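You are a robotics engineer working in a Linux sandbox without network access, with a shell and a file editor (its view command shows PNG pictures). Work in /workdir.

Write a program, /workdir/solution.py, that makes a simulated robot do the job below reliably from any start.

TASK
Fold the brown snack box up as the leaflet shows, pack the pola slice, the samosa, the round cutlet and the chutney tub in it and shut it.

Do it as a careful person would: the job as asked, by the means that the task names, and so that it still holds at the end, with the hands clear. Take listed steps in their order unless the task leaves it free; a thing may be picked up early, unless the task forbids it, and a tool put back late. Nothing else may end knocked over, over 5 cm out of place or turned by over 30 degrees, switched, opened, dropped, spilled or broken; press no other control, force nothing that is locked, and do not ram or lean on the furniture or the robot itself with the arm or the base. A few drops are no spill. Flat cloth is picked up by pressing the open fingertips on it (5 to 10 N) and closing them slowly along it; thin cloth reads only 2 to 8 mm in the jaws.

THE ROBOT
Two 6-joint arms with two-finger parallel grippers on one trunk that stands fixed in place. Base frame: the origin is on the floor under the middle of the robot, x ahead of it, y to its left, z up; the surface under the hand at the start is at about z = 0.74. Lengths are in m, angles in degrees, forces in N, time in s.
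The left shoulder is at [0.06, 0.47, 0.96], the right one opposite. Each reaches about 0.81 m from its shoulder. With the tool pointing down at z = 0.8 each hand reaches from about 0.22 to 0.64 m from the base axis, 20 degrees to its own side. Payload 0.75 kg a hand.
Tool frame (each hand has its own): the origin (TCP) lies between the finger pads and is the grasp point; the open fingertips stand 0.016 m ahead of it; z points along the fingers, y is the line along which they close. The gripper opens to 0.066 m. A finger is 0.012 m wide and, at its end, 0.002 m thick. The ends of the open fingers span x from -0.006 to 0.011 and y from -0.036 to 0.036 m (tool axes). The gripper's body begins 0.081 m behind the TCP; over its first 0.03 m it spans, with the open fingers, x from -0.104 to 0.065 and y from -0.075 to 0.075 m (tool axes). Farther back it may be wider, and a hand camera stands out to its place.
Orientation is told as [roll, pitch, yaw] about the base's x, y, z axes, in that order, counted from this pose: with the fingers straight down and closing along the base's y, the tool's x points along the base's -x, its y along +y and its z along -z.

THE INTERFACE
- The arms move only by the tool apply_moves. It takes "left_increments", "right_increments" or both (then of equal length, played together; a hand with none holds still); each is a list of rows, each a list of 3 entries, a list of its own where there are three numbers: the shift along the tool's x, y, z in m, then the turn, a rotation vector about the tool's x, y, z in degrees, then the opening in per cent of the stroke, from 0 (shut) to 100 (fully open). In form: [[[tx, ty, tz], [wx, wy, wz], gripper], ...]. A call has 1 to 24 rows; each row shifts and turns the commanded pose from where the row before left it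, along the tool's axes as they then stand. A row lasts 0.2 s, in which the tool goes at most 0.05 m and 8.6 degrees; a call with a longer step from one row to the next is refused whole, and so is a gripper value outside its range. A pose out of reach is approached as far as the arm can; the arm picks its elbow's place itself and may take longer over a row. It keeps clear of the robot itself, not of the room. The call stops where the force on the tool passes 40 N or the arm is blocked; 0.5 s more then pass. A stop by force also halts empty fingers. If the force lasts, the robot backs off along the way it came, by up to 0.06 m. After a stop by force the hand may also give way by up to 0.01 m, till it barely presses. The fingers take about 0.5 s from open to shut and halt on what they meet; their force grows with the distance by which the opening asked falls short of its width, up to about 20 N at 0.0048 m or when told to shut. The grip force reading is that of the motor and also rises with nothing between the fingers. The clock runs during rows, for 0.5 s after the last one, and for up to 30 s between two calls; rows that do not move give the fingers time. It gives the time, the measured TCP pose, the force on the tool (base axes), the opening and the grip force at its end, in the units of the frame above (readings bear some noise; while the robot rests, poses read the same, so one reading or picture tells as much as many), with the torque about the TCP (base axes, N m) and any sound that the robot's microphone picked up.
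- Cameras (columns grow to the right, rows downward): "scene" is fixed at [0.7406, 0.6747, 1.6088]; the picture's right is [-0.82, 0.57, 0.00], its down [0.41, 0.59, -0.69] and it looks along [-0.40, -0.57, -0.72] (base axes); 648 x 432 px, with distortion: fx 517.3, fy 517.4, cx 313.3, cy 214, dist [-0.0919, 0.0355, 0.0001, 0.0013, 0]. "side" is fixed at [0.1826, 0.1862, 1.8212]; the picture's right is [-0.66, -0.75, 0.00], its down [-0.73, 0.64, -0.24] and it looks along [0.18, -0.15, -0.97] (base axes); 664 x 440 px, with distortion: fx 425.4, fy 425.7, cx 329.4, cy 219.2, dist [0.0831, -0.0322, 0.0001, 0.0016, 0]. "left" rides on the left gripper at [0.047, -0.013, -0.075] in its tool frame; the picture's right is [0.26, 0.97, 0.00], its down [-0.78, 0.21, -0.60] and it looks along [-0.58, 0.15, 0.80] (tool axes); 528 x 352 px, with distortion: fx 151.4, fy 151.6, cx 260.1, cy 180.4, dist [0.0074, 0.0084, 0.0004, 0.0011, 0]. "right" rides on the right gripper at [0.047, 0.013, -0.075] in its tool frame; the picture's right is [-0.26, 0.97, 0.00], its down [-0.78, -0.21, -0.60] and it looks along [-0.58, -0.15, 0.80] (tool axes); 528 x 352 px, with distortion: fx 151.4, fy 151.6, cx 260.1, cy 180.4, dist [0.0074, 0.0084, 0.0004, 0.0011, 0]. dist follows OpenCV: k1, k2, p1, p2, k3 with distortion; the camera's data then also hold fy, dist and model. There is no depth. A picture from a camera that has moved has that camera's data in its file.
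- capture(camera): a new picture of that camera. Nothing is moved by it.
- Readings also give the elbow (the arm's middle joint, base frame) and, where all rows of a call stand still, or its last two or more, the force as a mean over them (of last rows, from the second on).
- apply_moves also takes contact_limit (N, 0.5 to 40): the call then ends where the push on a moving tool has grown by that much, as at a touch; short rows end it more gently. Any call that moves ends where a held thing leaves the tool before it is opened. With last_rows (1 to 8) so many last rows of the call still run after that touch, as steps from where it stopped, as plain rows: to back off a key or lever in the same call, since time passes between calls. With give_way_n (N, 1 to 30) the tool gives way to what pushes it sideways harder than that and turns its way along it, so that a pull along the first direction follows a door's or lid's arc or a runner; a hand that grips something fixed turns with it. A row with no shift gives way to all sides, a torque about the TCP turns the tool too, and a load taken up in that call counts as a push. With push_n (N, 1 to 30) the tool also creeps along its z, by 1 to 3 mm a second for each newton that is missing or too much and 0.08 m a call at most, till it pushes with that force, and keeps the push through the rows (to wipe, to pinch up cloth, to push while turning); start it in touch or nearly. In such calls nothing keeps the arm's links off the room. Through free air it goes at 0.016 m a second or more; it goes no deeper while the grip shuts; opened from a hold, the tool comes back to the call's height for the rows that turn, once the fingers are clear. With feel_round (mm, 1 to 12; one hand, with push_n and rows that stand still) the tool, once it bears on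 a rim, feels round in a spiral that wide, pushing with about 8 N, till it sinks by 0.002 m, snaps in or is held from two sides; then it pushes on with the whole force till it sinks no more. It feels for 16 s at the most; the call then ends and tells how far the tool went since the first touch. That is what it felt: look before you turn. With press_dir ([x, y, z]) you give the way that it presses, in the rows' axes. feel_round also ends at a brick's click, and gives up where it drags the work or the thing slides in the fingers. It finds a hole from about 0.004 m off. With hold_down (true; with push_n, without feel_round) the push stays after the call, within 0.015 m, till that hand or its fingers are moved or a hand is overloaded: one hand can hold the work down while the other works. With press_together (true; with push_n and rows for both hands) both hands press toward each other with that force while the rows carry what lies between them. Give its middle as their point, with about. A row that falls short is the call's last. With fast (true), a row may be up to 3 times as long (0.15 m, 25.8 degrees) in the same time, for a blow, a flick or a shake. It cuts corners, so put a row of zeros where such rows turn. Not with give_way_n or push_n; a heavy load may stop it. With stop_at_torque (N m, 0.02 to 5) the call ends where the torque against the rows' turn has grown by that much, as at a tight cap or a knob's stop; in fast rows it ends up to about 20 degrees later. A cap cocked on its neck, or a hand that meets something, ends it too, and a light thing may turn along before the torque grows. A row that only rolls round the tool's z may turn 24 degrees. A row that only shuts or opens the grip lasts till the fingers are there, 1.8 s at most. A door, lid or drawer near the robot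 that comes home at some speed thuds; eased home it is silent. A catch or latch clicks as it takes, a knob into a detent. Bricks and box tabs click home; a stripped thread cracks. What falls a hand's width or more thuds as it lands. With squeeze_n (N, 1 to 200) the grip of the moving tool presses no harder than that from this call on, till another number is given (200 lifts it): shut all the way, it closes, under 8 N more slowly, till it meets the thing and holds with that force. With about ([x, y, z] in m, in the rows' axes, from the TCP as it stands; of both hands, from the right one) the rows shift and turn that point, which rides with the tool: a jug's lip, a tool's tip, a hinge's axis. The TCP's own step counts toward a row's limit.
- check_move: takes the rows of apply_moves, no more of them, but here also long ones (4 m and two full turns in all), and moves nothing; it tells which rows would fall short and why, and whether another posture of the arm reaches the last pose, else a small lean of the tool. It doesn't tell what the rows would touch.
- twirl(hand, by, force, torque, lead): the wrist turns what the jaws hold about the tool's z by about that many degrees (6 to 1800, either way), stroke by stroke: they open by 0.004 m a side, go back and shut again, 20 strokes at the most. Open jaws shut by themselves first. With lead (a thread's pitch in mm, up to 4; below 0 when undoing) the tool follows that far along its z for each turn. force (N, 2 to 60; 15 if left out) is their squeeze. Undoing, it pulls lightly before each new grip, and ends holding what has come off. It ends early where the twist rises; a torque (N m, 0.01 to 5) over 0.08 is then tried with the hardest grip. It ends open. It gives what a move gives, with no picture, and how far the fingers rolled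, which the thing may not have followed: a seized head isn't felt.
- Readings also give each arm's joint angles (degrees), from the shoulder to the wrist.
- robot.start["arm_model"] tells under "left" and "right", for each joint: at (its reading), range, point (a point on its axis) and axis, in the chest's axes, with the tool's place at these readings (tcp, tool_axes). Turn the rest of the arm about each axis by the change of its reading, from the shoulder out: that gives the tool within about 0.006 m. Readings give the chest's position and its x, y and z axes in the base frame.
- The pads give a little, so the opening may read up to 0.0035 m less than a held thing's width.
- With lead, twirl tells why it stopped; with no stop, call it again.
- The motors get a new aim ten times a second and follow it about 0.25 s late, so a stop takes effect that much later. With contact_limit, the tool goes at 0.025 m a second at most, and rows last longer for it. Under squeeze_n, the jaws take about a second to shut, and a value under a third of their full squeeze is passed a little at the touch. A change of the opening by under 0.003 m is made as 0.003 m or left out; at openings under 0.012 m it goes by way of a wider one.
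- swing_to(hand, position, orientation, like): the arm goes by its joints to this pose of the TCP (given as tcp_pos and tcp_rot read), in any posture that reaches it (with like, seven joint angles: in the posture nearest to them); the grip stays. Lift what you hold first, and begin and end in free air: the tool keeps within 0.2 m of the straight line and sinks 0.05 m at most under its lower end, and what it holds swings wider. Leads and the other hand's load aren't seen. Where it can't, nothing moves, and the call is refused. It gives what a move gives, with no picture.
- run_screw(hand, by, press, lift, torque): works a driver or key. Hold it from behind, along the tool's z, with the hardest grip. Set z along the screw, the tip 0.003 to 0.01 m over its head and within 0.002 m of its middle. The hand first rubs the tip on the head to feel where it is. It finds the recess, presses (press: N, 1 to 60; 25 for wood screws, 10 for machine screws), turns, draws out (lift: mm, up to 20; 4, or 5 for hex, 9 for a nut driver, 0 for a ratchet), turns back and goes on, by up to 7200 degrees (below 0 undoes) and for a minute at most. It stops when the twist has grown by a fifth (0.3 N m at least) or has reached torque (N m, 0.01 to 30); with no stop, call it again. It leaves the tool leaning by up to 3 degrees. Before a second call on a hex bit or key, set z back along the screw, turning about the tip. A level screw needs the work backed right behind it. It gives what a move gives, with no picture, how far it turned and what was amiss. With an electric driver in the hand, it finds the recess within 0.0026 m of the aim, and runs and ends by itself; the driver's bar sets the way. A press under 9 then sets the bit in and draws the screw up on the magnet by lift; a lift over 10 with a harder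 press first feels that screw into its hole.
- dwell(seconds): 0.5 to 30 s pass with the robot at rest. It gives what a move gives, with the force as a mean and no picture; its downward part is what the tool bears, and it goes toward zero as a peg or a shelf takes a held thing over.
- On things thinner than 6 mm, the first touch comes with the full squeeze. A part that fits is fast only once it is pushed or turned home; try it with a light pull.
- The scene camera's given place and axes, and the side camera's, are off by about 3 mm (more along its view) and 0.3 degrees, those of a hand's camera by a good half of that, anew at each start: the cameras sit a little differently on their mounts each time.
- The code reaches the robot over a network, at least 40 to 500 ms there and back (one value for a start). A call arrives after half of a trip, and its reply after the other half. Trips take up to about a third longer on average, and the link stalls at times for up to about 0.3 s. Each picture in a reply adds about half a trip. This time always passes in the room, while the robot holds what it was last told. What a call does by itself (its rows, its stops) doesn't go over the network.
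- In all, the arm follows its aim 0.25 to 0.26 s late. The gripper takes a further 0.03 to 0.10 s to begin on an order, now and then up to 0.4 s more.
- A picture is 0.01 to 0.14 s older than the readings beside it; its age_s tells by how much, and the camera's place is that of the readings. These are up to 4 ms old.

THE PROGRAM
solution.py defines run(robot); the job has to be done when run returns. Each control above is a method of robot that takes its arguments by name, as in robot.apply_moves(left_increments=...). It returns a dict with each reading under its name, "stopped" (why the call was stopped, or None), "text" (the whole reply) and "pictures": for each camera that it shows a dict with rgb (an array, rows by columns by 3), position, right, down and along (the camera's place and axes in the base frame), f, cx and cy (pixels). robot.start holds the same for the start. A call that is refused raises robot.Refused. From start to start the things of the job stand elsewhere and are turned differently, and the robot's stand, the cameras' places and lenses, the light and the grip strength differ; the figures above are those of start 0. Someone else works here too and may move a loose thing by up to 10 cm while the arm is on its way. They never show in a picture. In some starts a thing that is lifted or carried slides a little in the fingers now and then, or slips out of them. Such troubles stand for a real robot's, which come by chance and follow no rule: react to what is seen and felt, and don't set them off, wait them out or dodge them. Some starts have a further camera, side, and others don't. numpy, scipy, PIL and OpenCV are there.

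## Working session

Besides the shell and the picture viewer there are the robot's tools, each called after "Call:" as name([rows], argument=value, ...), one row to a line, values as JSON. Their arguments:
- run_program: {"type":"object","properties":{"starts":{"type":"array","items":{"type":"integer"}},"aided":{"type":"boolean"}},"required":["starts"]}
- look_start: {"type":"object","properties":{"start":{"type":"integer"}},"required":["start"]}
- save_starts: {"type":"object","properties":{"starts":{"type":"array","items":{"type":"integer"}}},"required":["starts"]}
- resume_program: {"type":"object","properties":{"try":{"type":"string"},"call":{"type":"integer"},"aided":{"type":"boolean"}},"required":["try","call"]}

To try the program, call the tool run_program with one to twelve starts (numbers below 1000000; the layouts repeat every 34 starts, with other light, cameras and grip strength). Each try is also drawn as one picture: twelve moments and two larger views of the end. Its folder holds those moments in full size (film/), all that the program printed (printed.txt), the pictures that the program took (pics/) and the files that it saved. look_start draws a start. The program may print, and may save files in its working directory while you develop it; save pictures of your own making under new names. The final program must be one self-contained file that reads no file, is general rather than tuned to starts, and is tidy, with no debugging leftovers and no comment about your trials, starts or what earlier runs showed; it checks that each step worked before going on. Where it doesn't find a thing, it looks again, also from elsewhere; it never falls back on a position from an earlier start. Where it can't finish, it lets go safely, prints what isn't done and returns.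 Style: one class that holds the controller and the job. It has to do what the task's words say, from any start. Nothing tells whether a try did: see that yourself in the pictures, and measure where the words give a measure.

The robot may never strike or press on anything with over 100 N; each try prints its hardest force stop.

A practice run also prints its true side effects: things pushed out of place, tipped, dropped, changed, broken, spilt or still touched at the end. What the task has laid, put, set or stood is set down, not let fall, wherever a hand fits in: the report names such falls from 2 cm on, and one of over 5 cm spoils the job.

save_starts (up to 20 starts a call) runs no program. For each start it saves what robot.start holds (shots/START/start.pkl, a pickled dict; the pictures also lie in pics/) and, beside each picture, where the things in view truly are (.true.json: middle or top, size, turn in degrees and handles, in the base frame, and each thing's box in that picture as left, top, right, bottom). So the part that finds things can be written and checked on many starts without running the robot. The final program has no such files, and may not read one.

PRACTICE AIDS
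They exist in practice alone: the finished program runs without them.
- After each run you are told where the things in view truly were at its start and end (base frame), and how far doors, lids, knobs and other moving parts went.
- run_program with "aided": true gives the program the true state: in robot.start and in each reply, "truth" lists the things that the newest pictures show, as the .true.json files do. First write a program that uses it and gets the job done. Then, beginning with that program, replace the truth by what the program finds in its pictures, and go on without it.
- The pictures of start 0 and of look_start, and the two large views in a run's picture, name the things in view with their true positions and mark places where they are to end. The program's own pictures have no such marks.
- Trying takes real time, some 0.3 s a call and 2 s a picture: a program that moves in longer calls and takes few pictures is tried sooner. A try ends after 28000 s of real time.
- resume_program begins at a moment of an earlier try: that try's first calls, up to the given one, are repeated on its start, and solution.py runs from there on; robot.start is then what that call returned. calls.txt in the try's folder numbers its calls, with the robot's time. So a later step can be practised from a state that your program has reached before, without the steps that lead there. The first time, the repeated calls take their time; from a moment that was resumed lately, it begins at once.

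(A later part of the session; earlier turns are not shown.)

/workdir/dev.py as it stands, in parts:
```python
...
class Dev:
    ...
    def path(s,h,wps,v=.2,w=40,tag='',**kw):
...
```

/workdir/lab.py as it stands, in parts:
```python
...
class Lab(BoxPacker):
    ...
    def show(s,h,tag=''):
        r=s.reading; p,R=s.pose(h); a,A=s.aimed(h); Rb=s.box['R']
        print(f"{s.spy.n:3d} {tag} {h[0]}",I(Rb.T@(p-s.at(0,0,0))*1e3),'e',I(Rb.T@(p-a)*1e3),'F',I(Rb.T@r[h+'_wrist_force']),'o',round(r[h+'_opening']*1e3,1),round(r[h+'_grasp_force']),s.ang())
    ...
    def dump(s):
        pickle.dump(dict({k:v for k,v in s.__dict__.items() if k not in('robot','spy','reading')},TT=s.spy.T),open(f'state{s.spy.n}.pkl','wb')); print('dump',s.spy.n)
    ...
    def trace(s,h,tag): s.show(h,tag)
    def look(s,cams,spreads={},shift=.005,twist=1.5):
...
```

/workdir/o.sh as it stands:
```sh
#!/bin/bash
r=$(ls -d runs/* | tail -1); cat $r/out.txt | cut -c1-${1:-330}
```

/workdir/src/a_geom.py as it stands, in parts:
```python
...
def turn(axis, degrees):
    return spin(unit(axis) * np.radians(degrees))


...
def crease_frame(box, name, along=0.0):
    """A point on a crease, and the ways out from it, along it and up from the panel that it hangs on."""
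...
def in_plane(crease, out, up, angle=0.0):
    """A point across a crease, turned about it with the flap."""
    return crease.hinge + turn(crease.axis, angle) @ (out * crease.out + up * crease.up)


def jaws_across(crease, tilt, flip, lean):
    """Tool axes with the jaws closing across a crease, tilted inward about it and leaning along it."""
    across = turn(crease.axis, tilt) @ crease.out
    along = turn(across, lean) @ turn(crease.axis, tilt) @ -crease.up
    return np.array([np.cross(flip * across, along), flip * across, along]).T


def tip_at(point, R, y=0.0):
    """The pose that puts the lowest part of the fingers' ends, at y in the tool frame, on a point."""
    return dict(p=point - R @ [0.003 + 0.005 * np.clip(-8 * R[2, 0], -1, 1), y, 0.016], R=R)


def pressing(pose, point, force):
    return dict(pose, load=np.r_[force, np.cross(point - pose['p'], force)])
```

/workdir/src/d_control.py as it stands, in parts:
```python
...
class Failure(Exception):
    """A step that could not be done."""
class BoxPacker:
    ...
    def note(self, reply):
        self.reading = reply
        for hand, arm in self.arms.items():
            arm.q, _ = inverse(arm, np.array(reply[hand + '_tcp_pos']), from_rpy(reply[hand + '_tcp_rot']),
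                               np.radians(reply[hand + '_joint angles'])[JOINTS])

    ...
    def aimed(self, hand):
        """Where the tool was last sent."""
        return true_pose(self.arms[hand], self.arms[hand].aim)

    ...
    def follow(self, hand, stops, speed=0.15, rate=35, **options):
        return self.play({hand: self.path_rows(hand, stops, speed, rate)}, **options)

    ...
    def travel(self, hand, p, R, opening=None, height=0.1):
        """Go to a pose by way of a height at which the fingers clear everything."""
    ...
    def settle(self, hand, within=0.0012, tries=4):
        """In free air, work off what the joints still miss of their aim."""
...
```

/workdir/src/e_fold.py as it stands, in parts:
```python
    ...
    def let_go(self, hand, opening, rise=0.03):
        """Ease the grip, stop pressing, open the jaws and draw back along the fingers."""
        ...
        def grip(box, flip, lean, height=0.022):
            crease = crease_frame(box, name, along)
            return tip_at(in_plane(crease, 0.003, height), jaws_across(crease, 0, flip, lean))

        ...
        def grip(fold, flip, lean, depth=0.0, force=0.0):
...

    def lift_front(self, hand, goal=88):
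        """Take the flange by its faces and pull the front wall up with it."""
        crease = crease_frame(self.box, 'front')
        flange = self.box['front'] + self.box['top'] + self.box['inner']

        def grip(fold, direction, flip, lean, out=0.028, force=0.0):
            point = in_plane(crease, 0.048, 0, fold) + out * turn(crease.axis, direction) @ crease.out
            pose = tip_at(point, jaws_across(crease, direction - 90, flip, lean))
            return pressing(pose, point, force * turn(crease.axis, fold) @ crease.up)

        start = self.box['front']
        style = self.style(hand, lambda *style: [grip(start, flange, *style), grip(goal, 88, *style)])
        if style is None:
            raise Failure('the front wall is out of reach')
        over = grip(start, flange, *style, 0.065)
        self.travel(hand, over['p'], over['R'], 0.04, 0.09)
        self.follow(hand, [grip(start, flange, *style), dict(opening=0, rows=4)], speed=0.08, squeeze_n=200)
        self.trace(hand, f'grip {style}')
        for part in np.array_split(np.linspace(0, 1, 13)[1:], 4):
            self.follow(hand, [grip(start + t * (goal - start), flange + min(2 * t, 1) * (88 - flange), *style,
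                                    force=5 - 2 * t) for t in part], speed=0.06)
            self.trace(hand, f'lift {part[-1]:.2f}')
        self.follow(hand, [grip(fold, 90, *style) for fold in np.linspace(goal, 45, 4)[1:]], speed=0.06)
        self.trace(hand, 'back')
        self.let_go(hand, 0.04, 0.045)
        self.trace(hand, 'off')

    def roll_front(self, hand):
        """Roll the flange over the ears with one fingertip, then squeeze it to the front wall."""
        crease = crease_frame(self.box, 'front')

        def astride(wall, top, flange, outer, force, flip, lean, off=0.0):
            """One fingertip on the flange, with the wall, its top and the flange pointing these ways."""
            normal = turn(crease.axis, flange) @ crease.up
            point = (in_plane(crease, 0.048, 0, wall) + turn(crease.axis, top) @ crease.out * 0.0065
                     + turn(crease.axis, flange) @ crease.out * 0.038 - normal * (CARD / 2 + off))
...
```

Call:
resume_program(try="030_start3", call=309, aided=true)

```text
start 3: the program ran to its end; ended at 653 s after 23 calls; force stops 0; side effects: snack box is still touched; snack box inner is still touched; picture: runs/031_start3/film.png
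truly, at the start (base frame, m): brown snack box middle [0.351, 0.113, 0.741], turned 0.0 degrees; pola slice middle [0.344, -0.199, 0.761], turned 71.0 degrees; brown snack box inside top [0.351, 0.115, 0.743], turned 0.0 degrees; samosa middle [0.422, -0.225, 0.759], turned 71.0 degrees; round cutlet middle [0.502, -0.253, 0.759], turned -109.0 degrees; chutney tub middle [0.58, -0.28, 0.761], turned 71.0 degrees; brown snack box front wall middle [0.35, -0.012, 0.741], turned to -0.0 degrees (shut 90.0, open 0.0); brown snack box wall top middle [0.35, -0.04, 0.741], turned to -0.0 degrees (shut 90.0, open 0.0); brown snack box left side middle [0.23, 0.114, 0.741], turned to 0.0 degrees (shut 90.0, open 0.0); brown snack box right side middle [0.471, 0.113, 0.741], turned to 0.0 degrees (shut 90.0, open 0.0); brown snack box inner wall middle [0.35, -0.067, 0.741], turned to 0.0 degrees (shut 90.0, open 0.0); brown snack box left front ear middle [0.23, -0.013, 0.741], turned to -0.0 degrees (shut 90.0, open 0.0); brown snack box right front ear middle [0.471, -0.015, 0.741], turned to -0.0 degrees (shut 90.0, open 0.0); brown snack box back wall middle [0.351, 0.239, 0.741], turned to -0.0 degrees (shut 90.0, open 0.0); small white board middle [0.462, -0.239, 0.745], turned 71.0 degrees; brown snack box left back ear middle [0.231, 0.239, 0.741], turned to 0.0 degrees (shut 90.0, open 0.0)
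truly, at the end (base frame, m): brown snack box middle [0.377, 0.117, 0.741], turned 0.0 degrees; pola slice middle [0.344, -0.199, 0.761], turned 71.0 degrees; brown snack box inside top [0.377, 0.119, 0.743], turned 0.0 degrees; samosa middle [0.422, -0.225, 0.759], turned 71.0 degrees; round cutlet middle [0.502, -0.253, 0.759], turned -109.0 degrees; chutney tub middle [0.58, -0.28, 0.761], turned 71.0 degrees; brown snack box inner wall middle [0.378, 0.028, 0.792], turned to 80.2 degrees (shut 90.0, open 0.0); brown snack box wall top middle [0.378, 0.004, 0.791], turned to 31.0 degrees (shut 90.0, open 0.0); brown snack box front wall middle [0.378, 0.009, 0.765], turned to 74.3 degrees (shut 90.0, open 0.0); brown snack box back wall middle [0.377, 0.243, 0.741], turned to 0.2 degrees (shut 90.0, open 0.0); brown snack box left front ear middle [0.309, 0.018, 0.767], turned to 88.1 degrees (shut 90.0, open 0.0); brown snack box right front ear middle [0.448, 0.018, 0.768], turned to 87.0 degrees (shut 90.0, open 0.0); brown snack box left back ear middle [0.306, 0.222, 0.766], turned to 75.3 degrees (shut 90.0, open 0.0); brown snack box right back ear middle [0.45, 0.222, 0.768], turned to 76.3 degrees (shut 90.0, open 0.0); brown snack box left side middle [0.28, 0.117, 0.766], turned to 87.9 degrees (shut 90.0, open 0.0); brown snack box right side middle [0.476, 0.118, 0.765], turned to 84.0 degrees (shut 90.0, open 0.0)
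truly, parts that move: brown snack box front wall turns from 90 (shut) to 0 (open) degrees: -0 at the start, -0.6 to 90.6 on the way, 74.3 at the end; brown snack box wall top turns from 90 (shut) to 0 (open) degrees: -0 at the start, -0 to 58.5 on the way, 31 at the end; brown snack box left side turns from 90 (shut) to 0 (open) degrees: 0 at the start, 0 to 149.1 on the way, 87.9 at the end; brown snack box right side turns from 90 (shut) to 0 (open) degrees: 0 at the start, 0 to 139.9 on the way, 84 at the end; brown snack box inner wall turns from 90 (shut) to 0 (open) degrees: 0 at the start, -0.1 to 130.7 on the way, 80.2 at the end; brown snack box left front ear turns from 90 (shut) to 0 (open) degrees: -0 at the start, -29.6 to 133.5 on the way, 88.1 at the end; brown snack box right front ear turns from 90 (shut) to 0 (open) degrees: -0 at the start, -7.9 to 135.6 on the way, 87 at the end; brown snack box back wall turns from 90 (shut) to 0 (open) degrees: -0 at the start, -0.7 to 0.2 on the way, 0.2 at the end
```

```bash
cd /workdir; ./o.sh 200 | sed 's/ nbe=.*//'
```

```text
316 roll (52, 62, 112, 1, 1) r 3,-157,97 e 0,-1,0 F -3,-7,0 o 65.8 0 T[0.377, 0.117] 0 front=52.6 top=9.9 inner=48.2 ns=79.0 fs=77.4 nfe=79.2 ffe=78.0
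317 roll (62, 72, 140, 1, 1.5) r 3,-134,92 e 0,-1,0 F -3,-7,2 o 65.8 0 T[0.377, 0.117] 0 front=61.8 top=12.6 inner=64.0 ns=79.0 fs=77.0 nfe=82.2 ffe=81.2
318 roll (70, 82, 165, 1, 2) r 3,-119,80 e 0,-1,0 F -5,-7,3 o 65.8 0 T[0.377, 0.117] 0 front=69.0 top=15.2 inner=79.3 ns=79.0 fs=77.0 nfe=84.3 ffe=83.6
319 roll (73, 88, 185, 1, 3) r 3,-109,74 e 0,2,6 F -3,-6,8 o 65.9 0 T[0.377, 0.117] 0 front=78.1 top=15.8 inner=81.8 ns=79.0 fs=77.6 nfe=86.7 ffe=95.6
320 roll (76, 95, 205, 0.02, 3) r 3,-96,66 e 0,4,10 F -2,-3,9 o 44.2 0 T[0.377, 0.117] 0 front=80.4 top=16.5 inner=91.0 ns=83.2 fs=83.5 nfe=96.1 ffe=97.8
321 roll (82, 102, 225, 0.012, 4) r 3,-95,49 e 0,1,3 F -5,-6,6 o 34.3 1 T[0.377, 0.117] 0 front=85.9 top=18.5 inner=117.7 ns=88.7 fs=88.7 nfe=89.3 ffe=89.3
322 roll (-0.027, 0.006, 0.018, 4) r 2,-91,36 e -1,0,0 F -5,-6,4 o 34.4 0 T[0.377, 0.117] 0 front=88.2 top=17.9 inner=127.0 ns=89.2 fs=89.2 nfe=89.5 ffe=89.5
323 roll (-0.027, 0.004, 0.008, 2) r 2,-89,30 e -1,1,4 F -5,-8,5 o 29.5 3 T[0.377, 0.117] 0 front=90.0 top=16.8 inner=130.4 ns=89.1 fs=87.5 nfe=89.6 ffe=89.6
324 roll (-0.02, 0.002, 0.008, 2) r 2,-91,27 e -1,1,2 F 5,7,1 o 23.8 9 T[0.377, 0.117] 0 front=90.5 top=25.1 inner=130.7 ns=89.1 fs=87.9 nfe=90.0 ffe=89.9
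325 roll (-0.013, 0.002, 0.007, 4) r 2,-95,27 e -1,1,3 F 1,2,2 o 16.7 10 T[0.377, 0.117] 0 front=90.5 top=39.2 inner=127.3 ns=89.3 fs=88.3 nfe=89.9 ffe=89.9
326 roll (-0.008, 0.002, 0.005, 6) r 2,-98,26 e -1,1,4 F 4,7,5 o 11.4 9 T[0.377, 0.117] 0 front=90.6 top=51.0 inner=123.7 ns=89.6 fs=88.6 nfe=90.0 ffe=90.0
327 shut r 2,-99,25 e -1,0,5 F -6,-7,20 o 8.2 33 T[0.377, 0.117] 0 front=90.6 top=58.2 inner=121.1 ns=89.7 fs=88.7 nfe=90.0 ffe=90.0
dump 327
331 off r 0,-100,67 e -3,-1,-4 F 0,-1,-2 o 30.4 0 T[0.377, 0.117] 0 front=74.7 top=31.1 inner=82.4 ns=88.0 fs=85.0 nfe=88.2 ffe=87.4
332 fit41 51 0.96 d [5.  4.1] 0.8 front=74/74 top=30/31 inner=84/81 ns=88/88 nfe=88/88
dump 332
```

```bash
cd /workdir; cat > solution.py <<'E'
import sys; sys.path.insert(0,'/workdir')
from ex import *
def run(robot):
    s=Lab(robot,'031_start3',327); h='right'
    crease=crease_frame(s.box,'front'); R=s.aimed(h)[1]
    def at(out,up,f=0,**k):
        pt=in_plane(crease,out,up); return dict(pressing(tip_at(pt,R),pt,-f*Z),**k)
    s.note(s.spy.dwell(seconds=10)); s.show(h,'dwell')
    for i in range(3):
        s.follow(h,[at(-.005,.008,0,opening=.014,rows=3)],squeeze_n=200); s.show(h,'ease')
        s.follow(h,[at(-.005,.028,0)],speed=.04); s.show(h,'up')
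        s.follow(h,[at(-.003,.028,0,opening=0,rows=4)]); s.show(h,'shut')
        for up in (.022,.014,.006):
            s.follow(h,[at(-.003,up,20,rows=4)],speed=.03); s.show(h,f'drag{up}')
        s.note(s.spy.dwell(seconds=5)); s.show(h,'dwell')
E
```

```text
(no output)
```

Call:
resume_program(try="031_start3", call=327, aided=true)

```text
start 3: the program ran to its end; ended at 704 s after 22 calls; force stops 1, the hardest at 40 N; side effects: snack box front is still touched; snack box inner is still touched; picture: runs/032_start3/film.png
truly, at the start (base frame, m): brown snack box middle [0.351, 0.113, 0.741], turned 0.0 degrees; pola slice middle [0.344, -0.199, 0.761], turned 71.0 degrees; brown snack box inside top [0.351, 0.115, 0.743], turned 0.0 degrees; samosa middle [0.422, -0.225, 0.759], turned 71.0 degrees; round cutlet middle [0.502, -0.253, 0.759], turned -109.0 degrees; chutney tub middle [0.58, -0.28, 0.761], turned 71.0 degrees; brown snack box front wall middle [0.35, -0.012, 0.741], turned to -0.0 degrees (shut 90.0, open 0.0); brown snack box wall top middle [0.35, -0.04, 0.741], turned to -0.0 degrees (shut 90.0, open 0.0); brown snack box left side middle [0.23, 0.114, 0.741], turned to 0.0 degrees (shut 90.0, open 0.0); brown snack box right side middle [0.471, 0.113, 0.741], turned to 0.0 degrees (shut 90.0, open 0.0); brown snack box inner wall middle [0.35, -0.067, 0.741], turned to 0.0 degrees (shut 90.0, open 0.0); brown snack box left front ear middle [0.23, -0.013, 0.741], turned to -0.0 degrees (shut 90.0, open 0.0); brown snack box right front ear middle [0.471, -0.015, 0.741], turned to -0.0 degrees (shut 90.0, open 0.0); brown snack box back wall middle [0.351, 0.239, 0.741], turned to -0.0 degrees (shut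 90.0, open 0.0); small white board middle [0.462, -0.239, 0.745], turned 71.0 degrees; brown snack box left back ear middle [0.231, 0.239, 0.741], turned to 0.0 degrees (shut 90.0, open 0.0)
truly, at the end (base frame, m): brown snack box middle [0.383, 0.114, 0.741], turned 0.0 degrees; pola slice middle [0.344, -0.199, 0.761], turned 71.0 degrees; brown snack box inside top [0.383, 0.116, 0.743], turned 0.0 degrees; samosa middle [0.422, -0.225, 0.759], turned 71.0 degrees; round cutlet middle [0.502, -0.253, 0.759], turned -109.0 degrees; chutney tub middle [0.58, -0.28, 0.761], turned 71.0 degrees; brown snack box inner wall middle [0.383, 0.019, 0.769], turned to 119.6 degrees (shut 90.0, open 0.0); brown snack box front wall middle [0.383, 0.013, 0.766], turned to 90.5 degrees (shut 90.0, open 0.0); brown snack box wall top middle [0.383, 0.016, 0.791], turned to 59.9 degrees (shut 90.0, open 0.0); brown snack box left front ear middle [0.315, 0.016, 0.766], turned to 90.0 degrees (shut 90.0, open 0.0); brown snack box right front ear middle [0.451, 0.016, 0.767], turned to 90.0 degrees (shut 90.0, open 0.0); brown snack box back wall middle [0.382, 0.24, 0.741], turned to 0.0 degrees (shut 90.0, open 0.0); brown snack box left back ear middle [0.311, 0.219, 0.766], turned to 75.2 degrees (shut 90.0, open 0.0); brown snack box right back ear middle [0.453, 0.219, 0.766], turned to 76.1 degrees (shut 90.0, open 0.0); brown snack box left side middle [0.286, 0.114, 0.766], turned to 89.0 degrees (shut 90.0, open 0.0); brown snack box right side middle [0.48, 0.115, 0.766], turned to 87.9 degrees (shut 90.0, open 0.0)
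truly, parts that move: brown snack box front wall turns from 90 (shut) to 0 (open) degrees: -0 at the start, -0 to 90.6 on the way, 90.5 at the end; brown snack box wall top turns from 90 (shut) to 0 (open) degrees: -0 at the start, -0 to 59.9 on the way, 59.9 at the end; brown snack box left side turns from 90 (shut) to 0 (open) degrees: 0 at the start, 0 to 89.7 on the way, 89 at the end; brown snack box right side turns from 90 (shut) to 0 (open) degrees: 0 at the start, 0 to 89.2 on the way, 87.9 at the end; brown snack box inner wall turns from 90 (shut) to 0 (open) degrees: 0 at the start, 0 to 130.7 on the way, 119.6 at the end; brown snack box left front ear turns from 90 (shut) to 0 (open) degrees: -0 at the start, -0 to 96.1 on the way, 90 at the end; brown snack box right front ear turns from 90 (shut) to 0 (open) degrees: -0 at the start, -0 to 97.8 on the way, 90 at the end; brown snack box back wall turns from 90 (shut) to 0 (open) degrees: -0 at the start, -0 to 6.6 on the way, 0 at the end
```

```bash
cd /workdir; ./o.sh 200 | sed 's/ nbe=.*//'
```

```text
328 dwell r 3,-99,25 e 0,0,5 F -4,-5,19 o 8.2 33 T[0.378, 0.117] 0 front=90.5 top=59.4 inner=120.0 ns=89.7 fs=88.7 nfe=89.9 ffe=90.0
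329 ease r 1,-98,19 e -2,-1,-7 F 0,-1,-1 o 14.4 1 T[0.378, 0.117] 0 front=90.3 top=54.1 inner=119.9 ns=89.6 fs=88.5 nfe=89.8 ffe=89.8
330 up r -1,-97,33 e -4,-1,-12 F 6,9,-10 o 12.5 5 T[0.378, 0.117] 0 front=90.5 top=49.3 inner=123.1 ns=89.4 fs=88.3 nfe=90.0 ffe=89.9
331 shut r -2,-99,33 e -5,0,-12 F 8,14,-2 o 8.0 32 T[0.378, 0.117] 0 front=90.6 top=57.3 inner=122.0 ns=89.6 fs=88.4 nfe=90.0 ffe=90.0
332 drag0.022 r -2,-99,33 e -5,0,-6 F -2,0,18 o 8.0 33 T[0.378, 0.117] 0 front=90.6 top=58.3 inner=121.1 ns=89.6 fs=88.5 nfe=90.0 ffe=90.0
333 drag0.014 r -2,-99,33 e -5,0,2 F -6,-6,24 o 8.0 33 T[0.378, 0.117] 0 front=90.6 top=58.9 inner=120.5 ns=89.6 fs=88.5 nfe=90.0 ffe=90.0
334 drag0.006 r -1,-98,33 e -4,0,10 F -11,-17,31 o 8.0 33 T[0.378, 0.117] 0 front=90.5 top=59.3 inner=120.1 ns=89.6 fs=88.5 nfe=90.0 ffe=90.0
335 dwell r -1,-98,33 e -4,0,10 F -11,-14,33 o 8.0 33 T[0.378, 0.118] 0 front=90.5 top=59.8 inner=119.7 ns=89.6 fs=88.5 nfe=90.0 ffe=90.0
   !! 336 apply_moves stopped in row 2 (right hand): the force on the tool passed its limit at 40 N (the readings are from after the stop); the commanded pose is now the measured one []
336 ease r -3,-99,18 e 0,0,0 F 2,2,4 o 16.6 0 T[0.378, 0.118] 0 front=90.4 top=55.4 inner=119.7 ns=89.5 fs=88.2 nfe=89.8 ffe=89.8
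337 up r 2,-96,48 e -1,1,3 F 0,1,-6 o 14.6 3 T[0.38, 0.116] 1 tilt5 front=90.1 top=49.5 inner=120.4 back=4.7 ns=89.2 fs=88.1 nfe=89.7 ffe=89.7
338 shut r 4,-97,49 e 1,1,3 F 4,9,-7 o 8.4 31 T[0.382, 0.117] 1 tilt4 front=90.6 top=56.9 inner=122.3 back=4.4 ns=89.3 fs=88.2 nfe=90.0 ffe=90.0
339 drag0.022 r 2,-101,33 e -1,-2,-6 F 2,4,13 o 8.0 29 T[0.38, 0.116] 1 front=90.5 top=59.3 inner=120.1 ns=89.4 fs=88.3 nfe=90.0 ffe=90.0
340 drag0.014 r 2,-101,33 e -1,-2,2 F -1,1,17 o 8.0 29 T[0.38, 0.116] 1 front=90.5 top=59.3 inner=120.1 ns=89.3 fs=88.3 nfe=90.0 ffe=90.0
341 drag0.006 r 2,-100,33 e -1,-2,10 F -10,-13,25 o 8.0 30 T[0.38, 0.116] 1 front=90.5 top=59.4 inner=120.0 ns=89.3 fs=88.3 nfe=90.0 ffe=90.0
342 dwell r 3,-100,33 e 0,-1,10 F -9,-11,23 o 8.0 30 T[0.381, 0.116] 1 front=90.5 top=59.6 inner=119.8 ns=89.3 fs=88.3 nfe=90.0 ffe=90.0
343 ease r 5,-97,28 e 2,0,3 F -2,-5,-2 o 14.8 3 T[0.383, 0.116] 1 tilt3 front=90.2 top=52.3 inner=119.5 back=2.8 ns=89.0 fs=87.8 nfe=89.7 ffe=89.7
344 up r 7,-96,50 e 4,0,4 F 4,4,-6 o 14.9 3 T[0.385, 0.116] 1 tilt7 front=90.3 top=50.2 inner=120.7 back=6.6 ns=88.9 fs=87.7 nfe=89.8 ffe=89.8
345 shut r 6,-99,47 e 3,-1,1 F 6,10,-6 o 8.6 33 T[0.384, 0.116] 1 tilt5 front=90.6 top=58.2 inner=121.1 back=4.9 ns=89.0 fs=87.9 nfe=89.9 ffe=89.9
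346 drag0.022 r 2,-103,29 e -1,-4,-11 F 1,3,9 o 8.2 32 T[0.382, 0.114] 0 front=90.5 top=59.9 inner=119.6 ns=89.0 fs=87.9 nfe=90.0 ffe=90.0
347 drag0.014 r 2,-102,29 e -1,-4,-3 F 0,-1,16 o 8.2 32 T[0.382, 0.114] 0 front=90.5 top=59.9 inner=119.6 ns=89.0 fs=87.9 nfe=90.0 ffe=90.0
348 drag0.006 r 3,-102,29 e 0,-4,5 F -5,-7,20 o 8.2 32 T[0.382, 0.114] 0 front=90.5 top=59.9 inner=119.6 ns=89.0 fs=87.9 nfe=90.0 ffe=90.0
349 dwell r 3,-102,29 e 0,-3,5 F -5,-7,20 o 8.2 32 T[0.383, 0.114] 0 front=90.5 top=59.9 inner=119.6 ns=89.0 fs=87.9 nfe=90.0 ffe=90.0
```

```bash
cd /workdir; cat > solution.py <<'E'
import sys; sys.path.insert(0,'/workdir')
from ex import *
def run(robot):
    s=Lab(robot,'031_start3',327); h='right'
    crease=crease_frame(s.box,'front'); R=s.aimed(h)[1]
    def at(out,up,f=0,**k):
        pt=in_plane(crease,out,up); return dict(pressing(tip_at(pt,R),pt,-f*Z),**k)
    for o in (.0085,.0075,.0065):
        s.follow(h,[at(-.003,.008,0,rows=3)]);
        s.follow(h,[at(-.012,.008,0,opening=.031,rows=4)],squeeze_n=200); s.show(h,'ease')
        s.follow(h,[at(-.012,.016,0)],speed=.04); s.show(h,'up')
        s.follow(h,[at(-.006,.016,2,opening=.016,rows=3),at(-.0035,.016,4,opening=o,rows=4)]); s.show(h,f'shut {o}')
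        for up in (.012,.008,.004):
            s.follow(h,[at(-.0035,up,12,rows=4)],speed=.03); s.show(h,f'drag{up}')
        s.note(s.spy.dwell(seconds=3)); s.show(h,'dwell')
E
```

```text
(no output)
```

Call:
resume_program(try="031_start3", call=327, aided=true)

```text
start 3: the program ran to its end; ended at 692 s after 24 calls; force stops 0; side effects: snack box front is still touched; snack box inner is still touched; picture: runs/033_start3/film.png
truly, at the start (base frame, m): brown snack box middle [0.351, 0.113, 0.741], turned 0.0 degrees; pola slice middle [0.344, -0.199, 0.761], turned 71.0 degrees; brown snack box inside top [0.351, 0.115, 0.743], turned 0.0 degrees; samosa middle [0.422, -0.225, 0.759], turned 71.0 degrees; round cutlet middle [0.502, -0.253, 0.759], turned -109.0 degrees; chutney tub middle [0.58, -0.28, 0.761], turned 71.0 degrees; brown snack box front wall middle [0.35, -0.012, 0.741], turned to -0.0 degrees (shut 90.0, open 0.0); brown snack box wall top middle [0.35, -0.04, 0.741], turned to -0.0 degrees (shut 90.0, open 0.0); brown snack box left side middle [0.23, 0.114, 0.741], turned to 0.0 degrees (shut 90.0, open 0.0); brown snack box right side middle [0.471, 0.113, 0.741], turned to 0.0 degrees (shut 90.0, open 0.0); brown snack box inner wall middle [0.35, -0.067, 0.741], turned to 0.0 degrees (shut 90.0, open 0.0); brown snack box left front ear middle [0.23, -0.013, 0.741], turned to -0.0 degrees (shut 90.0, open 0.0); brown snack box right front ear middle [0.471, -0.015, 0.741], turned to -0.0 degrees (shut 90.0, open 0.0); brown snack box back wall middle [0.351, 0.239, 0.741], turned to -0.0 degrees (shut 90.0, open 0.0); small white board middle [0.462, -0.239, 0.745], turned 71.0 degrees; brown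 snack box left back ear middle [0.231, 0.239, 0.741], turned to 0.0 degrees (shut 90.0, open 0.0)
truly, at the end (base frame, m): brown snack box middle [0.381, 0.121, 0.742], turned 1.0 degrees; pola slice middle [0.344, -0.199, 0.761], turned 71.0 degrees; brown snack box inside top [0.381, 0.123, 0.743], turned 1.0 degrees; samosa middle [0.422, -0.225, 0.759], turned 71.0 degrees; round cutlet middle [0.502, -0.253, 0.759], turned -109.0 degrees; chutney tub middle [0.58, -0.28, 0.761], turned 71.0 degrees; brown snack box wall top middle [0.383, 0.023, 0.791], turned to 60.4 degrees (shut 90.0, open 0.0); brown snack box inner wall middle [0.383, 0.026, 0.769], turned to 119.1 degrees (shut 90.0, open 0.0); brown snack box front wall middle [0.383, 0.02, 0.766], turned to 90.5 degrees (shut 90.0, open 0.0); brown snack box back wall middle [0.38, 0.247, 0.742], turned to -0.1 degrees (shut 90.0, open 0.0); brown snack box left back ear middle [0.309, 0.225, 0.766], turned to 75.2 degrees (shut 90.0, open 0.0); brown snack box right back ear middle [0.451, 0.227, 0.766], turned to 76.2 degrees (shut 90.0, open 0.0); brown snack box left side middle [0.284, 0.12, 0.766], turned to 88.6 degrees (shut 90.0, open 0.0); brown snack box right side middle [0.479, 0.122, 0.766], turned to 87.9 degrees (shut 90.0, open 0.0); brown snack box lid middle [0.379, 0.367, 0.741], turned to 0.1 degrees (shut 90.0, open 0.0); brown snack box left lid wing middle [0.268, 0.369, 0.742], turned to 0.1 degrees (shut 90.0, open 0.0)
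truly, parts that move: brown snack box front wall turns from 90 (shut) to 0 (open) degrees: -0 at the start, -0 to 90.6 on the way, 90.5 at the end; brown snack box wall top turns from 90 (shut) to 0 (open) degrees: -0 at the start, -0 to 60.4 on the way, 60.4 at the end; brown snack box left side turns from 90 (shut) to 0 (open) degrees: 0 at the start, 0 to 89.7 on the way, 88.6 at the end; brown snack box right side turns from 90 (shut) to 0 (open) degrees: 0 at the start, 0 to 88.7 on the way, 87.9 at the end; brown snack box inner wall turns from 90 (shut) to 0 (open) degrees: 0 at the start, 0 to 122.4 on the way, 119.1 at the end; brown snack box left front ear turns from 90 (shut) to 0 (open) degrees: -0 at the start, -0 to -0 on the way, -0 at the end; brown snack box right front ear turns from 90 (shut) to 0 (open) degrees: -0 at the start, -0 to -0 on the way, -0 at the end; brown snack box back wall turns from 90 (shut) to 0 (open) degrees: -0 at the start, -0.2 to 2.2 on the way, -0.1 at the end
```

```bash
cd /workdir; ./o.sh 200 | sed 's/ nfe=.*//'
```

```text
329 ease r 1,-88,28 e -2,1,2 F -6,-10,2 o 31.4 1 T[0.377, 0.117] 0 front=87.4 top=41.6 inner=106.9 ns=89.2 fs=88.3
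330 up r 1,-89,28 e -2,1,-5 F 3,3,-5 o 31.9 3 T[0.377, 0.117] 0 front=87.2 top=40.5 inner=106.9 ns=89.1 fs=88.3
331 shut 0.0085 r 1,-99,28 e -2,-1,-5 F 7,8,-1 o 9.0 11 T[0.378, 0.118] 0 front=90.6 top=56.6 inner=121.9 ns=89.0 fs=87.6
   !! 332 apply_moves stopped in row 3 (right hand): the held thing left the tool; the commanded pose is now the measured one []
332 drag0.012 r 0,-98,24 e 0,0,0 F -1,0,0 o 9.6 6 T[0.378, 0.118] 0 front=90.5 top=57.3 inner=120.9 ns=89.0 fs=87.8
333 drag0.008 r 1,-98,24 e -2,0,-1 F -4,-2,6 o 9.4 6 T[0.379, 0.118] 1 front=90.5 top=58.4 inner=120.1 ns=89.0 fs=87.8
334 drag0.004 r 2,-98,24 e -1,0,3 F -6,-7,7 o 9.4 6 T[0.379, 0.118] 1 front=90.5 top=58.6 inner=119.9 ns=89.0 fs=87.9
335 dwell r 2,-98,24 e -1,0,3 F -6,-7,8 o 9.4 6 T[0.379, 0.118] 1 front=90.5 top=59.0 inner=119.7 ns=89.0 fs=87.9
337 ease r 9,-92,36 e 6,-3,10 F -7,-14,1 o 29.8 4 T[0.384, 0.114] 2 tilt1 front=88.9 top=43.4 inner=106.5 ns=88.8 fs=86.2
338 up r 9,-92,40 e 6,-3,7 F -1,-2,-5 o 29.4 2 T[0.384, 0.114] 2 tilt2 front=88.8 top=43.1 inner=106.4 back=2.2 ns=88.8 fs=86.1
339 shut 0.0075 r 8,-99,37 e 5,-1,3 F 6,9,1 o 8.6 13 T[0.385, 0.117] 1 tilt1 front=90.6 top=57.0 inner=121.6 ns=88.6 fs=87.6
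340 drag0.012 r 7,-99,34 e 4,-1,4 F -2,-2,7 o 8.4 12 T[0.384, 0.117] 1 front=90.5 top=59.2 inner=120.2 ns=88.7 fs=87.8
341 drag0.008 r 7,-99,33 e 4,-1,8 F -7,-9,15 o 8.5 13 T[0.384, 0.117] 1 front=90.5 top=59.8 inner=119.6 ns=88.7 fs=87.8
342 drag0.004 r 7,-99,33 e 4,-1,12 F -5,-8,16 o 8.5 12 T[0.384, 0.117] 1 front=90.5 top=60.1 inner=119.3 ns=88.7 fs=87.9
343 dwell r 7,-99,33 e 4,-1,12 F -6,-7,16 o 8.5 12 T[0.384, 0.117] 1 front=90.5 top=60.4 inner=119.1 ns=88.7 fs=87.9
345 ease r 9,-87,40 e 6,2,15 F -5,-9,2 o 31.2 1 T[0.386, 0.12] 1 front=86.8 top=43.1 inner=100.2 ns=88.5 fs=87.7
346 up r 9,-86,44 e 6,3,11 F 4,4,-2 o 31.2 1 T[0.386, 0.121] 1 tilt1 front=86.6 top=43.0 inner=99.3 ns=88.5 fs=87.7
347 shut 0.0065 r 4,-95,40 e 1,3,7 F 6,11,-1 o 9.0 17 T[0.381, 0.121] 1 front=90.6 top=54.6 inner=122.4 ns=88.5 fs=87.5
348 drag0.012 r 4,-96,40 e 1,2,11 F -1,0,11 o 8.3 15 T[0.381, 0.121] 1 front=90.6 top=58.5 inner=120.6 ns=88.5 fs=87.7
349 drag0.008 r 4,-95,40 e 1,3,15 F -1,-1,17 o 8.3 15 T[0.381, 0.121] 1 front=90.5 top=59.9 inner=119.5 ns=88.6 fs=87.8
350 drag0.004 r 5,-95,40 e 2,3,18 F -5,-5,20 o 8.4 15 T[0.381, 0.121] 1 front=90.5 top=60.2 inner=119.2 ns=88.6 fs=87.9
351 dwell r 5,-95,39 e 2,3,18 F -5,-5,20 o 8.4 15 T[0.381, 0.121] 1 front=90.5 top=60.4 inner=119.1 ns=88.6 fs=87.9
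```

```bash
cd /workdir; python3 - <<'E'
s=open('src/e_fold.py').read()
old=s[s.index("        self.follow(hand, [grip(fold, 90, *style) for fold in np.linspace(goal, 45, 4)[1:]], speed=0.06)"):s.index("    def roll_front")]
new='''        self.follow(hand, [dict(grip(goal - 4, 88, *style, force=2), opening=0.009, rows=3),
                           grip(goal - 4, 88, *style, 0, 2), dict(rows=2)], speed=0.04)
        self.trace(hand, 'slid')
        self.settle(hand)
        self.follow(hand, [dict(opening=0, rows=4)])
        self.trace(hand, 'clamp')
        for part in np.array_split(np.linspace(0, 1, 13)[1:], 6):
            self.follow(hand, [grip(goal - 4 + t * (7 - goal), 88 + 20 * t, *style, 0.0025 * t, -3 * t) for t in part],
                        speed=0.05)
            self.trace(hand, f'lower {part[-1]:.2f}')
        self.follow(hand, [dict(rows=12)])
        self.trace(hand, 'dwell')
        self.follow(hand, [grip(25, 100, *style, 0.002)], speed=0.05)
        self.trace(hand, 'back')
        self.let_go(hand, 0.05, 0.065)
        self.trace(hand, 'off')

'''
s=s.replace(old,new).replace("def lift_front(self, hand, goal=88)","def lift_front(self, hand, goal=86)")
open('src/e_fold.py','w').write(s)
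E
cat > solution.py <<'E'
import sys; sys.path.insert(0,'/workdir')
from ex import *
def run(robot):
    s=Lab(robot,'030_start3',299)
    s.lift_front('right'); s.look(['right']); s.dump()
E
```

```text
(no output)
```

Call:
resume_program(try="030_start3", call=299, aided=true)

```text
start 3: the program crashed; ended at 638 s after 17 calls; force stops 0; side effects: snack box is still touched; snack box inner is still touched; picture: runs/034_start3/film.png
truly, at the start (base frame, m): brown snack box middle [0.351, 0.113, 0.741], turned 0.0 degrees; pola slice middle [0.344, -0.199, 0.761], turned 71.0 degrees; brown snack box inside top [0.351, 0.115, 0.743], turned 0.0 degrees; samosa middle [0.422, -0.225, 0.759], turned 71.0 degrees; round cutlet middle [0.502, -0.253, 0.759], turned -109.0 degrees; chutney tub middle [0.58, -0.28, 0.761], turned 71.0 degrees; brown snack box front wall middle [0.35, -0.012, 0.741], turned to -0.0 degrees (shut 90.0, open 0.0); brown snack box wall top middle [0.35, -0.04, 0.741], turned to -0.0 degrees (shut 90.0, open 0.0); brown snack box left side middle [0.23, 0.114, 0.741], turned to 0.0 degrees (shut 90.0, open 0.0); brown snack box right side middle [0.471, 0.113, 0.741], turned to 0.0 degrees (shut 90.0, open 0.0); brown snack box inner wall middle [0.35, -0.067, 0.741], turned to 0.0 degrees (shut 90.0, open 0.0); brown snack box left front ear middle [0.23, -0.013, 0.741], turned to -0.0 degrees (shut 90.0, open 0.0); brown snack box right front ear middle [0.471, -0.015, 0.741], turned to -0.0 degrees (shut 90.0, open 0.0); brown snack box back wall middle [0.351, 0.239, 0.741], turned to -0.0 degrees (shut 90.0, open 0.0); small white board middle [0.462, -0.239, 0.745], turned 71.0 degrees; brown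 snack box left back ear middle [0.231, 0.239, 0.741], turned to 0.0 degrees (shut 90.0, open 0.0)
truly, at the end (base frame, m): brown snack box middle [0.378, 0.118, 0.741], turned 0.0 degrees; pola slice middle [0.344, -0.199, 0.761], turned 71.0 degrees; brown snack box inside top [0.378, 0.119, 0.743], turned 0.0 degrees; samosa middle [0.422, -0.225, 0.759], turned 71.0 degrees; round cutlet middle [0.502, -0.253, 0.759], turned -109.0 degrees; chutney tub middle [0.58, -0.28, 0.761], turned 71.0 degrees; brown snack box inner wall middle [0.378, -0.023, 0.76], turned to 126.8 degrees (shut 90.0, open 0.0); brown snack box front wall middle [0.378, -0.008, 0.741], turned to -0.2 degrees (shut 90.0, open 0.0); brown snack box wall top middle [0.378, -0.035, 0.742], turned to 3.4 degrees (shut 90.0, open 0.0); brown snack box right front ear middle [0.45, 0.013, 0.769], turned to 77.1 degrees (shut 90.0, open 0.0); brown snack box left front ear middle [0.309, 0.012, 0.767], turned to 75.9 degrees (shut 90.0, open 0.0); brown snack box back wall middle [0.377, 0.243, 0.741], turned to 0.1 degrees (shut 90.0, open 0.0); brown snack box left back ear middle [0.306, 0.222, 0.767], turned to 75.3 degrees (shut 90.0, open 0.0); brown snack box right back ear middle [0.451, 0.223, 0.769], turned to 76.3 degrees (shut 90.0, open 0.0); brown snack box left side middle [0.28, 0.117, 0.766], turned to 87.2 degrees (shut 90.0, open 0.0); brown snack box right side middle [0.477, 0.118, 0.765], turned to 82.4 degrees (shut 90.0, open 0.0)
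truly, parts that move: brown snack box front wall turns from 90 (shut) to 0 (open) degrees: -0 at the start, -0.6 to 81.7 on the way, -0.2 at the end; brown snack box wall top turns from 90 (shut) to 0 (open) degrees: -0 at the start, -0 to 22.7 on the way, 3.4 at the end; brown snack box left side turns from 90 (shut) to 0 (open) degrees: 0 at the start, 0 to 149.1 on the way, 87.2 at the end; brown snack box right side turns from 90 (shut) to 0 (open) degrees: 0 at the start, 0 to 139.9 on the way, 82.4 at the end; brown snack box inner wall turns from 90 (shut) to 0 (open) degrees: 0 at the start, -0.1 to 126.8 on the way, 126.8 at the end; brown snack box left front ear turns from 90 (shut) to 0 (open) degrees: -0 at the start, -29.6 to 133.5 on the way, 75.9 at the end; brown snack box right front ear turns from 90 (shut) to 0 (open) degrees: -0 at the start, -7.9 to 135.6 on the way, 77.1 at the end; brown snack box back wall turns from 90 (shut) to 0 (open) degrees: -0 at the start, -0.7 to 0.2 on the way, 0.1 at the end
Traceback (most recent call last):
  File "solution.py", line 5, in run
    s.lift_front('right'); s.look(['right']); s.dump()
    ~~~~~~~~~~~~^^^^^^^^^
  File "<string>", line 937, in lift_front
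  File "<string>", line 615, in follow
  File "<string>", line 609, in path_rows
lab.Failure: the right arm cannot reach [ 0.389 -0.022  0.767]
```

```bash
cd /workdir; ./o.sh 200 | sed 's/ nfe=.*//'
```

```text
301 grip (-1, 0) r 5,-170,39 e 2,-5,-4 F -3,-8,4 o 2.0 33 T[0.377, 0.117] 0 top=8.2 inner=63.5 ns=87.2 fs=82.1
302 lift 0.25 r 5,-160,61 e 2,-5,-2 F -5,-9,-2 o 1.9 32 T[0.377, 0.117] 0 front=21.4 top=7.7 inner=50.9 ns=86.7 fs=82.1
303 lift 0.50 r 6,-142,79 e 3,-4,0 F -5,-11,-1 o 1.9 33 T[0.377, 0.117] 0 front=42.7 top=7.7 inner=39.4 ns=82.2 fs=81.1
304 lift 0.75 r 5,-129,89 e 2,-5,0 F -4,-13,0 o 1.9 33 T[0.377, 0.117] 0 front=61.0 top=5.6 inner=23.6 ns=80.3 fs=78.4
305 lift 1.00 r 6,-110,95 e 3,-4,2 F -3,-11,3 o 1.9 32 T[0.377, 0.117] 0 front=81.7 top=5.0 inner=3.6 ns=80.3 fs=78.0
306 slid r 1,-106,73 e -2,3,8 F -1,-3,8 o 13.9 17 T[0.377, 0.118] 0 front=45.7 top=16.4 inner=88.6 ns=80.2 fs=77.8
311 clamp r 2,-106,68 e -1,2,3 F -5,-6,24 o 13.8 33 T[0.378, 0.118] 0 front=42.6 top=17.4 inner=95.3 ns=81.1 fs=80.3
312 lower 0.17 r 2,-125,44 e -1,-7,-19 F -5,-2,8 o 6.6 33 T[0.378, 0.118] 0 top=15.7 inner=121.5 ns=87.2 fs=82.4
313 lower 0.33 r 2,-128,46 e -1,0,-12 F -4,-2,11 o 5.4 33 T[0.378, 0.118] 0 top=9.9 inner=121.7 ns=87.2 fs=82.4
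314 lower 0.50 r 2,-129,47 e -1,6,-4 F -5,2,14 o 4.7 33 T[0.378, 0.118] 0 top=7.0 inner=121.6 ns=87.2 fs=82.4
315 lower 0.67 r 2,-128,47 e -1,11,5 F -5,2,20 o 4.4 33 T[0.378, 0.118] 0 top=5.5 inner=122.7 ns=87.2 fs=82.4
316 lower 0.83 r 1,-127,46 e -2,16,14 F -4,5,24 o 4.3 33 T[0.378, 0.118] 0 top=3.4 inner=126.8 ns=87.2 fs=82.4
```

```bash
cd /workdir; python3 - <<'E'
s=open('src/e_fold.py').read()
old=s[s.index("        self.follow(hand, [dict(grip(goal - 4, 88, *style, force=2), opening=0.009, rows=3),"):s.index("    def roll_front")]
new='''        self.follow(hand, [grip(fold, 90, *style) for fold in np.linspace(goal, 45, 4)[1:]], speed=0.06)
        self.trace(hand, 'back')
        self.let_go(hand, 0.04, 0.045)
        self.trace(hand, 'off')

    def crease_top(self, hand, depth=-0.001):
        """Clamp the narrow top of the front wall and bend the crease below it."""
        crease, wall = crease_frame(self.box, 'front'), self.box['front']

        def grip(fold, direction, out, flip, lean, opening=CARD, force=0.0):
            point = in_plane(crease, 0.048, 0, fold) + out * turn(crease.axis, direction) @ crease.out
            pose = tip_at(point, jaws_across(crease, direction - 90, flip, lean), flip * min(opening - CARD, 0.04) / 2)
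            return pressing(pose, point, force * turn(crease.axis, fold) @ crease.up)

        way = wall + 16
        style = self.style(hand, lambda *style: [grip(wall, way, 0, *style), grip(8, 105, 0.002, *style)])
        if style is None:
            raise Failure('the front wall is out of reach')
        over = grip(wall, way, 0.065, *style, STROKE)
        self.travel(hand, over['p'], over['R'], STROKE, 0.11)
        self.follow(hand, [grip(wall, way, depth, *style, STROKE)], speed=0.08)
        self.settle(hand)
        self.trace(hand, f'around {style}')
        self.follow(hand, [dict(grip(wall, way, depth, *style, opening), opening=opening)
                           for opening in np.linspace(0.043, CARD, 7)] + [dict(opening=0, rows=3)], squeeze_n=200)
        self.trace(hand, 'clamp')
        for part in np.array_split(np.linspace(0, 1, 13)[1:], 6):
            self.follow(hand, [grip(wall + t * (8 - wall), way + t * (105 - way), depth + 0.002 * t, *style)
                               for t in part], speed=0.05)
            self.trace(hand, f'lower {part[-1]:.2f}')
        self.follow(hand, [dict(rows=12)])
        self.trace(hand, 'dwell')
        self.follow(hand, [grip(30, 100, 0.001, *style)], speed=0.05)
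        self.trace(hand, 'back')
        self.let_go(hand, STROKE, 0.065)
        self.trace(hand, 'off')

'''
s=s.replace(old,new).replace("def lift_front(self, hand, goal=86)","def lift_front(self, hand, goal=88)")
open('src/e_fold.py','w').write(s)
E
cat > solution.py <<'E'
import sys; sys.path.insert(0,'/workdir')
from ex import *
def run(robot):
    s=Lab(robot,'030_start3',309)
    s.crease_top('right'); s.look(['right']); s.dump()
E
```

```text
(no output)
```

Call:
resume_program(try="030_start3", call=309, aided=true)

```text
start 3: the program ran to its end; ended at 654 s after 15 calls; force stops 0; side effects: snack box is still touched; picture: runs/035_start3/film.png
truly, at the start (base frame, m): brown snack box middle [0.351, 0.113, 0.741], turned 0.0 degrees; pola slice middle [0.344, -0.199, 0.761], turned 71.0 degrees; brown snack box inside top [0.351, 0.115, 0.743], turned 0.0 degrees; samosa middle [0.422, -0.225, 0.759], turned 71.0 degrees; round cutlet middle [0.502, -0.253, 0.759], turned -109.0 degrees; chutney tub middle [0.58, -0.28, 0.761], turned 71.0 degrees; brown snack box front wall middle [0.35, -0.012, 0.741], turned to -0.0 degrees (shut 90.0, open 0.0); brown snack box wall top middle [0.35, -0.04, 0.741], turned to -0.0 degrees (shut 90.0, open 0.0); brown snack box left side middle [0.23, 0.114, 0.741], turned to 0.0 degrees (shut 90.0, open 0.0); brown snack box right side middle [0.471, 0.113, 0.741], turned to 0.0 degrees (shut 90.0, open 0.0); brown snack box inner wall middle [0.35, -0.067, 0.741], turned to 0.0 degrees (shut 90.0, open 0.0); brown snack box left front ear middle [0.23, -0.013, 0.741], turned to -0.0 degrees (shut 90.0, open 0.0); brown snack box right front ear middle [0.471, -0.015, 0.741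], turned to -0.0 degrees (shut 90.0, open 0.0); brown snack box back wall middle [0.351, 0.239, 0.741], turned to -0.0 degrees (shut 90.0, open 0.0); small white board middle [0.462, -0.239, 0.745], turned 71.0 degrees; brown snack box left back ear middle [0.231, 0.239, 0.741], turned to 0.0 degrees (shut 90.0, open 0.0)
truly, at the end (base frame, m): brown snack box middle [0.377, 0.117, 0.741], turned 0.0 degrees; pola slice middle [0.344, -0.199, 0.761], turned 71.0 degrees; brown snack box inside top [0.377, 0.118, 0.743], turned 0.0 degrees; samosa middle [0.422, -0.225, 0.759], turned 71.0 degrees; round cutlet middle [0.502, -0.253, 0.759], turned -109.0 degrees; chutney tub middle [0.58, -0.28, 0.761], turned 71.0 degrees; brown snack box inner wall middle [0.377, -0.022, 0.796], turned to 23.3 degrees (shut 90.0, open 0.0); brown snack box wall top middle [0.377, -0.027, 0.77], turned to 49.5 degrees (shut 90.0, open 0.0); brown snack box back wall middle [0.377, 0.242, 0.741], turned to 0.2 degrees (shut 90.0, open 0.0); brown snack box front wall middle [0.377, -0.006, 0.754], turned to 30.9 degrees (shut 90.0, open 0.0); brown snack box left back ear middle [0.302, 0.222, 0.77], turned to 75.3 degrees (shut 90.0, open 0.0); brown snack box right back ear middle [0.453, 0.221, 0.77], turned to 76.3 degrees (shut 90.0, open 0.0); brown snack box left front ear middle [0.303, 0.012, 0.771], turned to 75.9 degrees (shut 90.0, open 0.0); brown snack box left side middle [0.276, 0.117, 0.765], turned to 78.6 degrees (shut 90.0, open 0.0); brown snack box right front ear middle [0.45, 0.012, 0.771], turned to 77.0 degrees (shut 90.0, open 0.0); brown snack box right side middle [0.479, 0.117, 0.765], turned to 77.8 degrees (shut 90.0, open 0.0)
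truly, parts that move: brown snack box front wall turns from 90 (shut) to 0 (open) degrees: -0 at the start, -0 to 44.5 on the way, 30.9 at the end; brown snack box wall top turns from 90 (shut) to 0 (open) degrees: -0 at the start, -0 to 89.2 on the way, 49.5 at the end; brown snack box left side turns from 90 (shut) to 0 (open) degrees: 0 at the start, 0 to 80.3 on the way, 78.6 at the end; brown snack box right side turns from 90 (shut) to 0 (open) degrees: 0 at the start, 0 to 78 on the way, 77.8 at the end; brown snack box inner wall turns from 90 (shut) to 0 (open) degrees: 0 at the start, 0 to 34.8 on the way, 23.3 at the end; brown snack box left front ear turns from 90 (shut) to 0 (open) degrees: -0 at the start, -0 to 75.9 on the way, 75.9 at the end; brown snack box right front ear turns from 90 (shut) to 0 (open) degrees: -0 at the start, -0 to 77.1 on the way, 77 at the end; brown snack box back wall turns from 90 (shut) to 0 (open) degrees: -0 at the start, -0 to 0.2 on the way, 0.2 at the end
```

```bash
cd /workdir; ./o.sh 200 | sed 's/ nfe=.*//'
```

```text
312 around (-1, 10) r 6,-129,57 e 1,0,0 F 1,0,-2 o 65.9 0 T[0.377, 0.117] 0 front=40.0 top=7.8 inner=34.8 ns=80.3 fs=78.0
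313 clamp r 4,-144,46 e -1,2,-1 F 4,7,0 o 3.2 9 T[0.377, 0.117] 0 front=44.5 top=8.7 inner=11.1 ns=78.6 fs=77.9
314 lower 0.17 r 3,-145,46 e -2,3,2 F -4,-5,4 o 4.0 12 T[0.377, 0.117] 0 front=42.3 top=12.8 inner=17.7 ns=78.6 fs=77.9
315 lower 0.33 r 3,-143,47 e -2,5,6 F -5,-5,6 o 3.6 33 T[0.377, 0.117] 0 front=42.2 top=21.3 inner=17.0 ns=78.6 fs=77.9
316 lower 0.50 r 3,-140,49 e -2,8,10 F -5,-4,10 o 3.2 33 T[0.377, 0.117] 0 front=43.3 top=31.9 inner=12.1 ns=78.6 fs=77.9
317 lower 0.67 r 3,-142,44 e -2,5,9 F -6,-7,9 o 3.4 33 T[0.377, 0.117] 0 front=34.4 top=50.9 inner=10.1 ns=78.6 fs=77.9
318 lower 0.83 r 3,-145,35 e -2,1,5 F -7,-8,7 o 3.0 33 T[0.377, 0.117] 0 front=21.8 top=73.7 inner=8.0 ns=78.6 fs=77.9
319 lower 1.00 r 3,-144,30 e -2,0,4 F -7,-10,7 o 2.8 33 T[0.377, 0.117] 0 front=15.0 top=88.8 inner=7.6 ns=78.6 fs=77.9
320 dwell r 3,-144,30 e -2,0,4 F -7,-8,7 o 2.5 33 T[0.377, 0.117] 0 front=14.7 top=89.2 inner=7.5 ns=78.6 fs=77.8
321 back r 3,-141,43 e -2,-1,-1 F 2,5,1 o 2.2 33 T[0.377, 0.117] 0 front=30.9 top=66.2 inner=7.5 ns=78.6 fs=77.8
323 off r -7,-131,104 e -1,-2,-3 F -1,-1,-3 o 66.0 0 T[0.377, 0.117] 0 front=30.9 top=49.5 inner=23.3 ns=78.6 fs=77.8
324 fit41 64 0.83 d [4.4 3.2] 0.9 front=30/31 top=49/50 inner=25/23 ns=79/79
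dump 324
```

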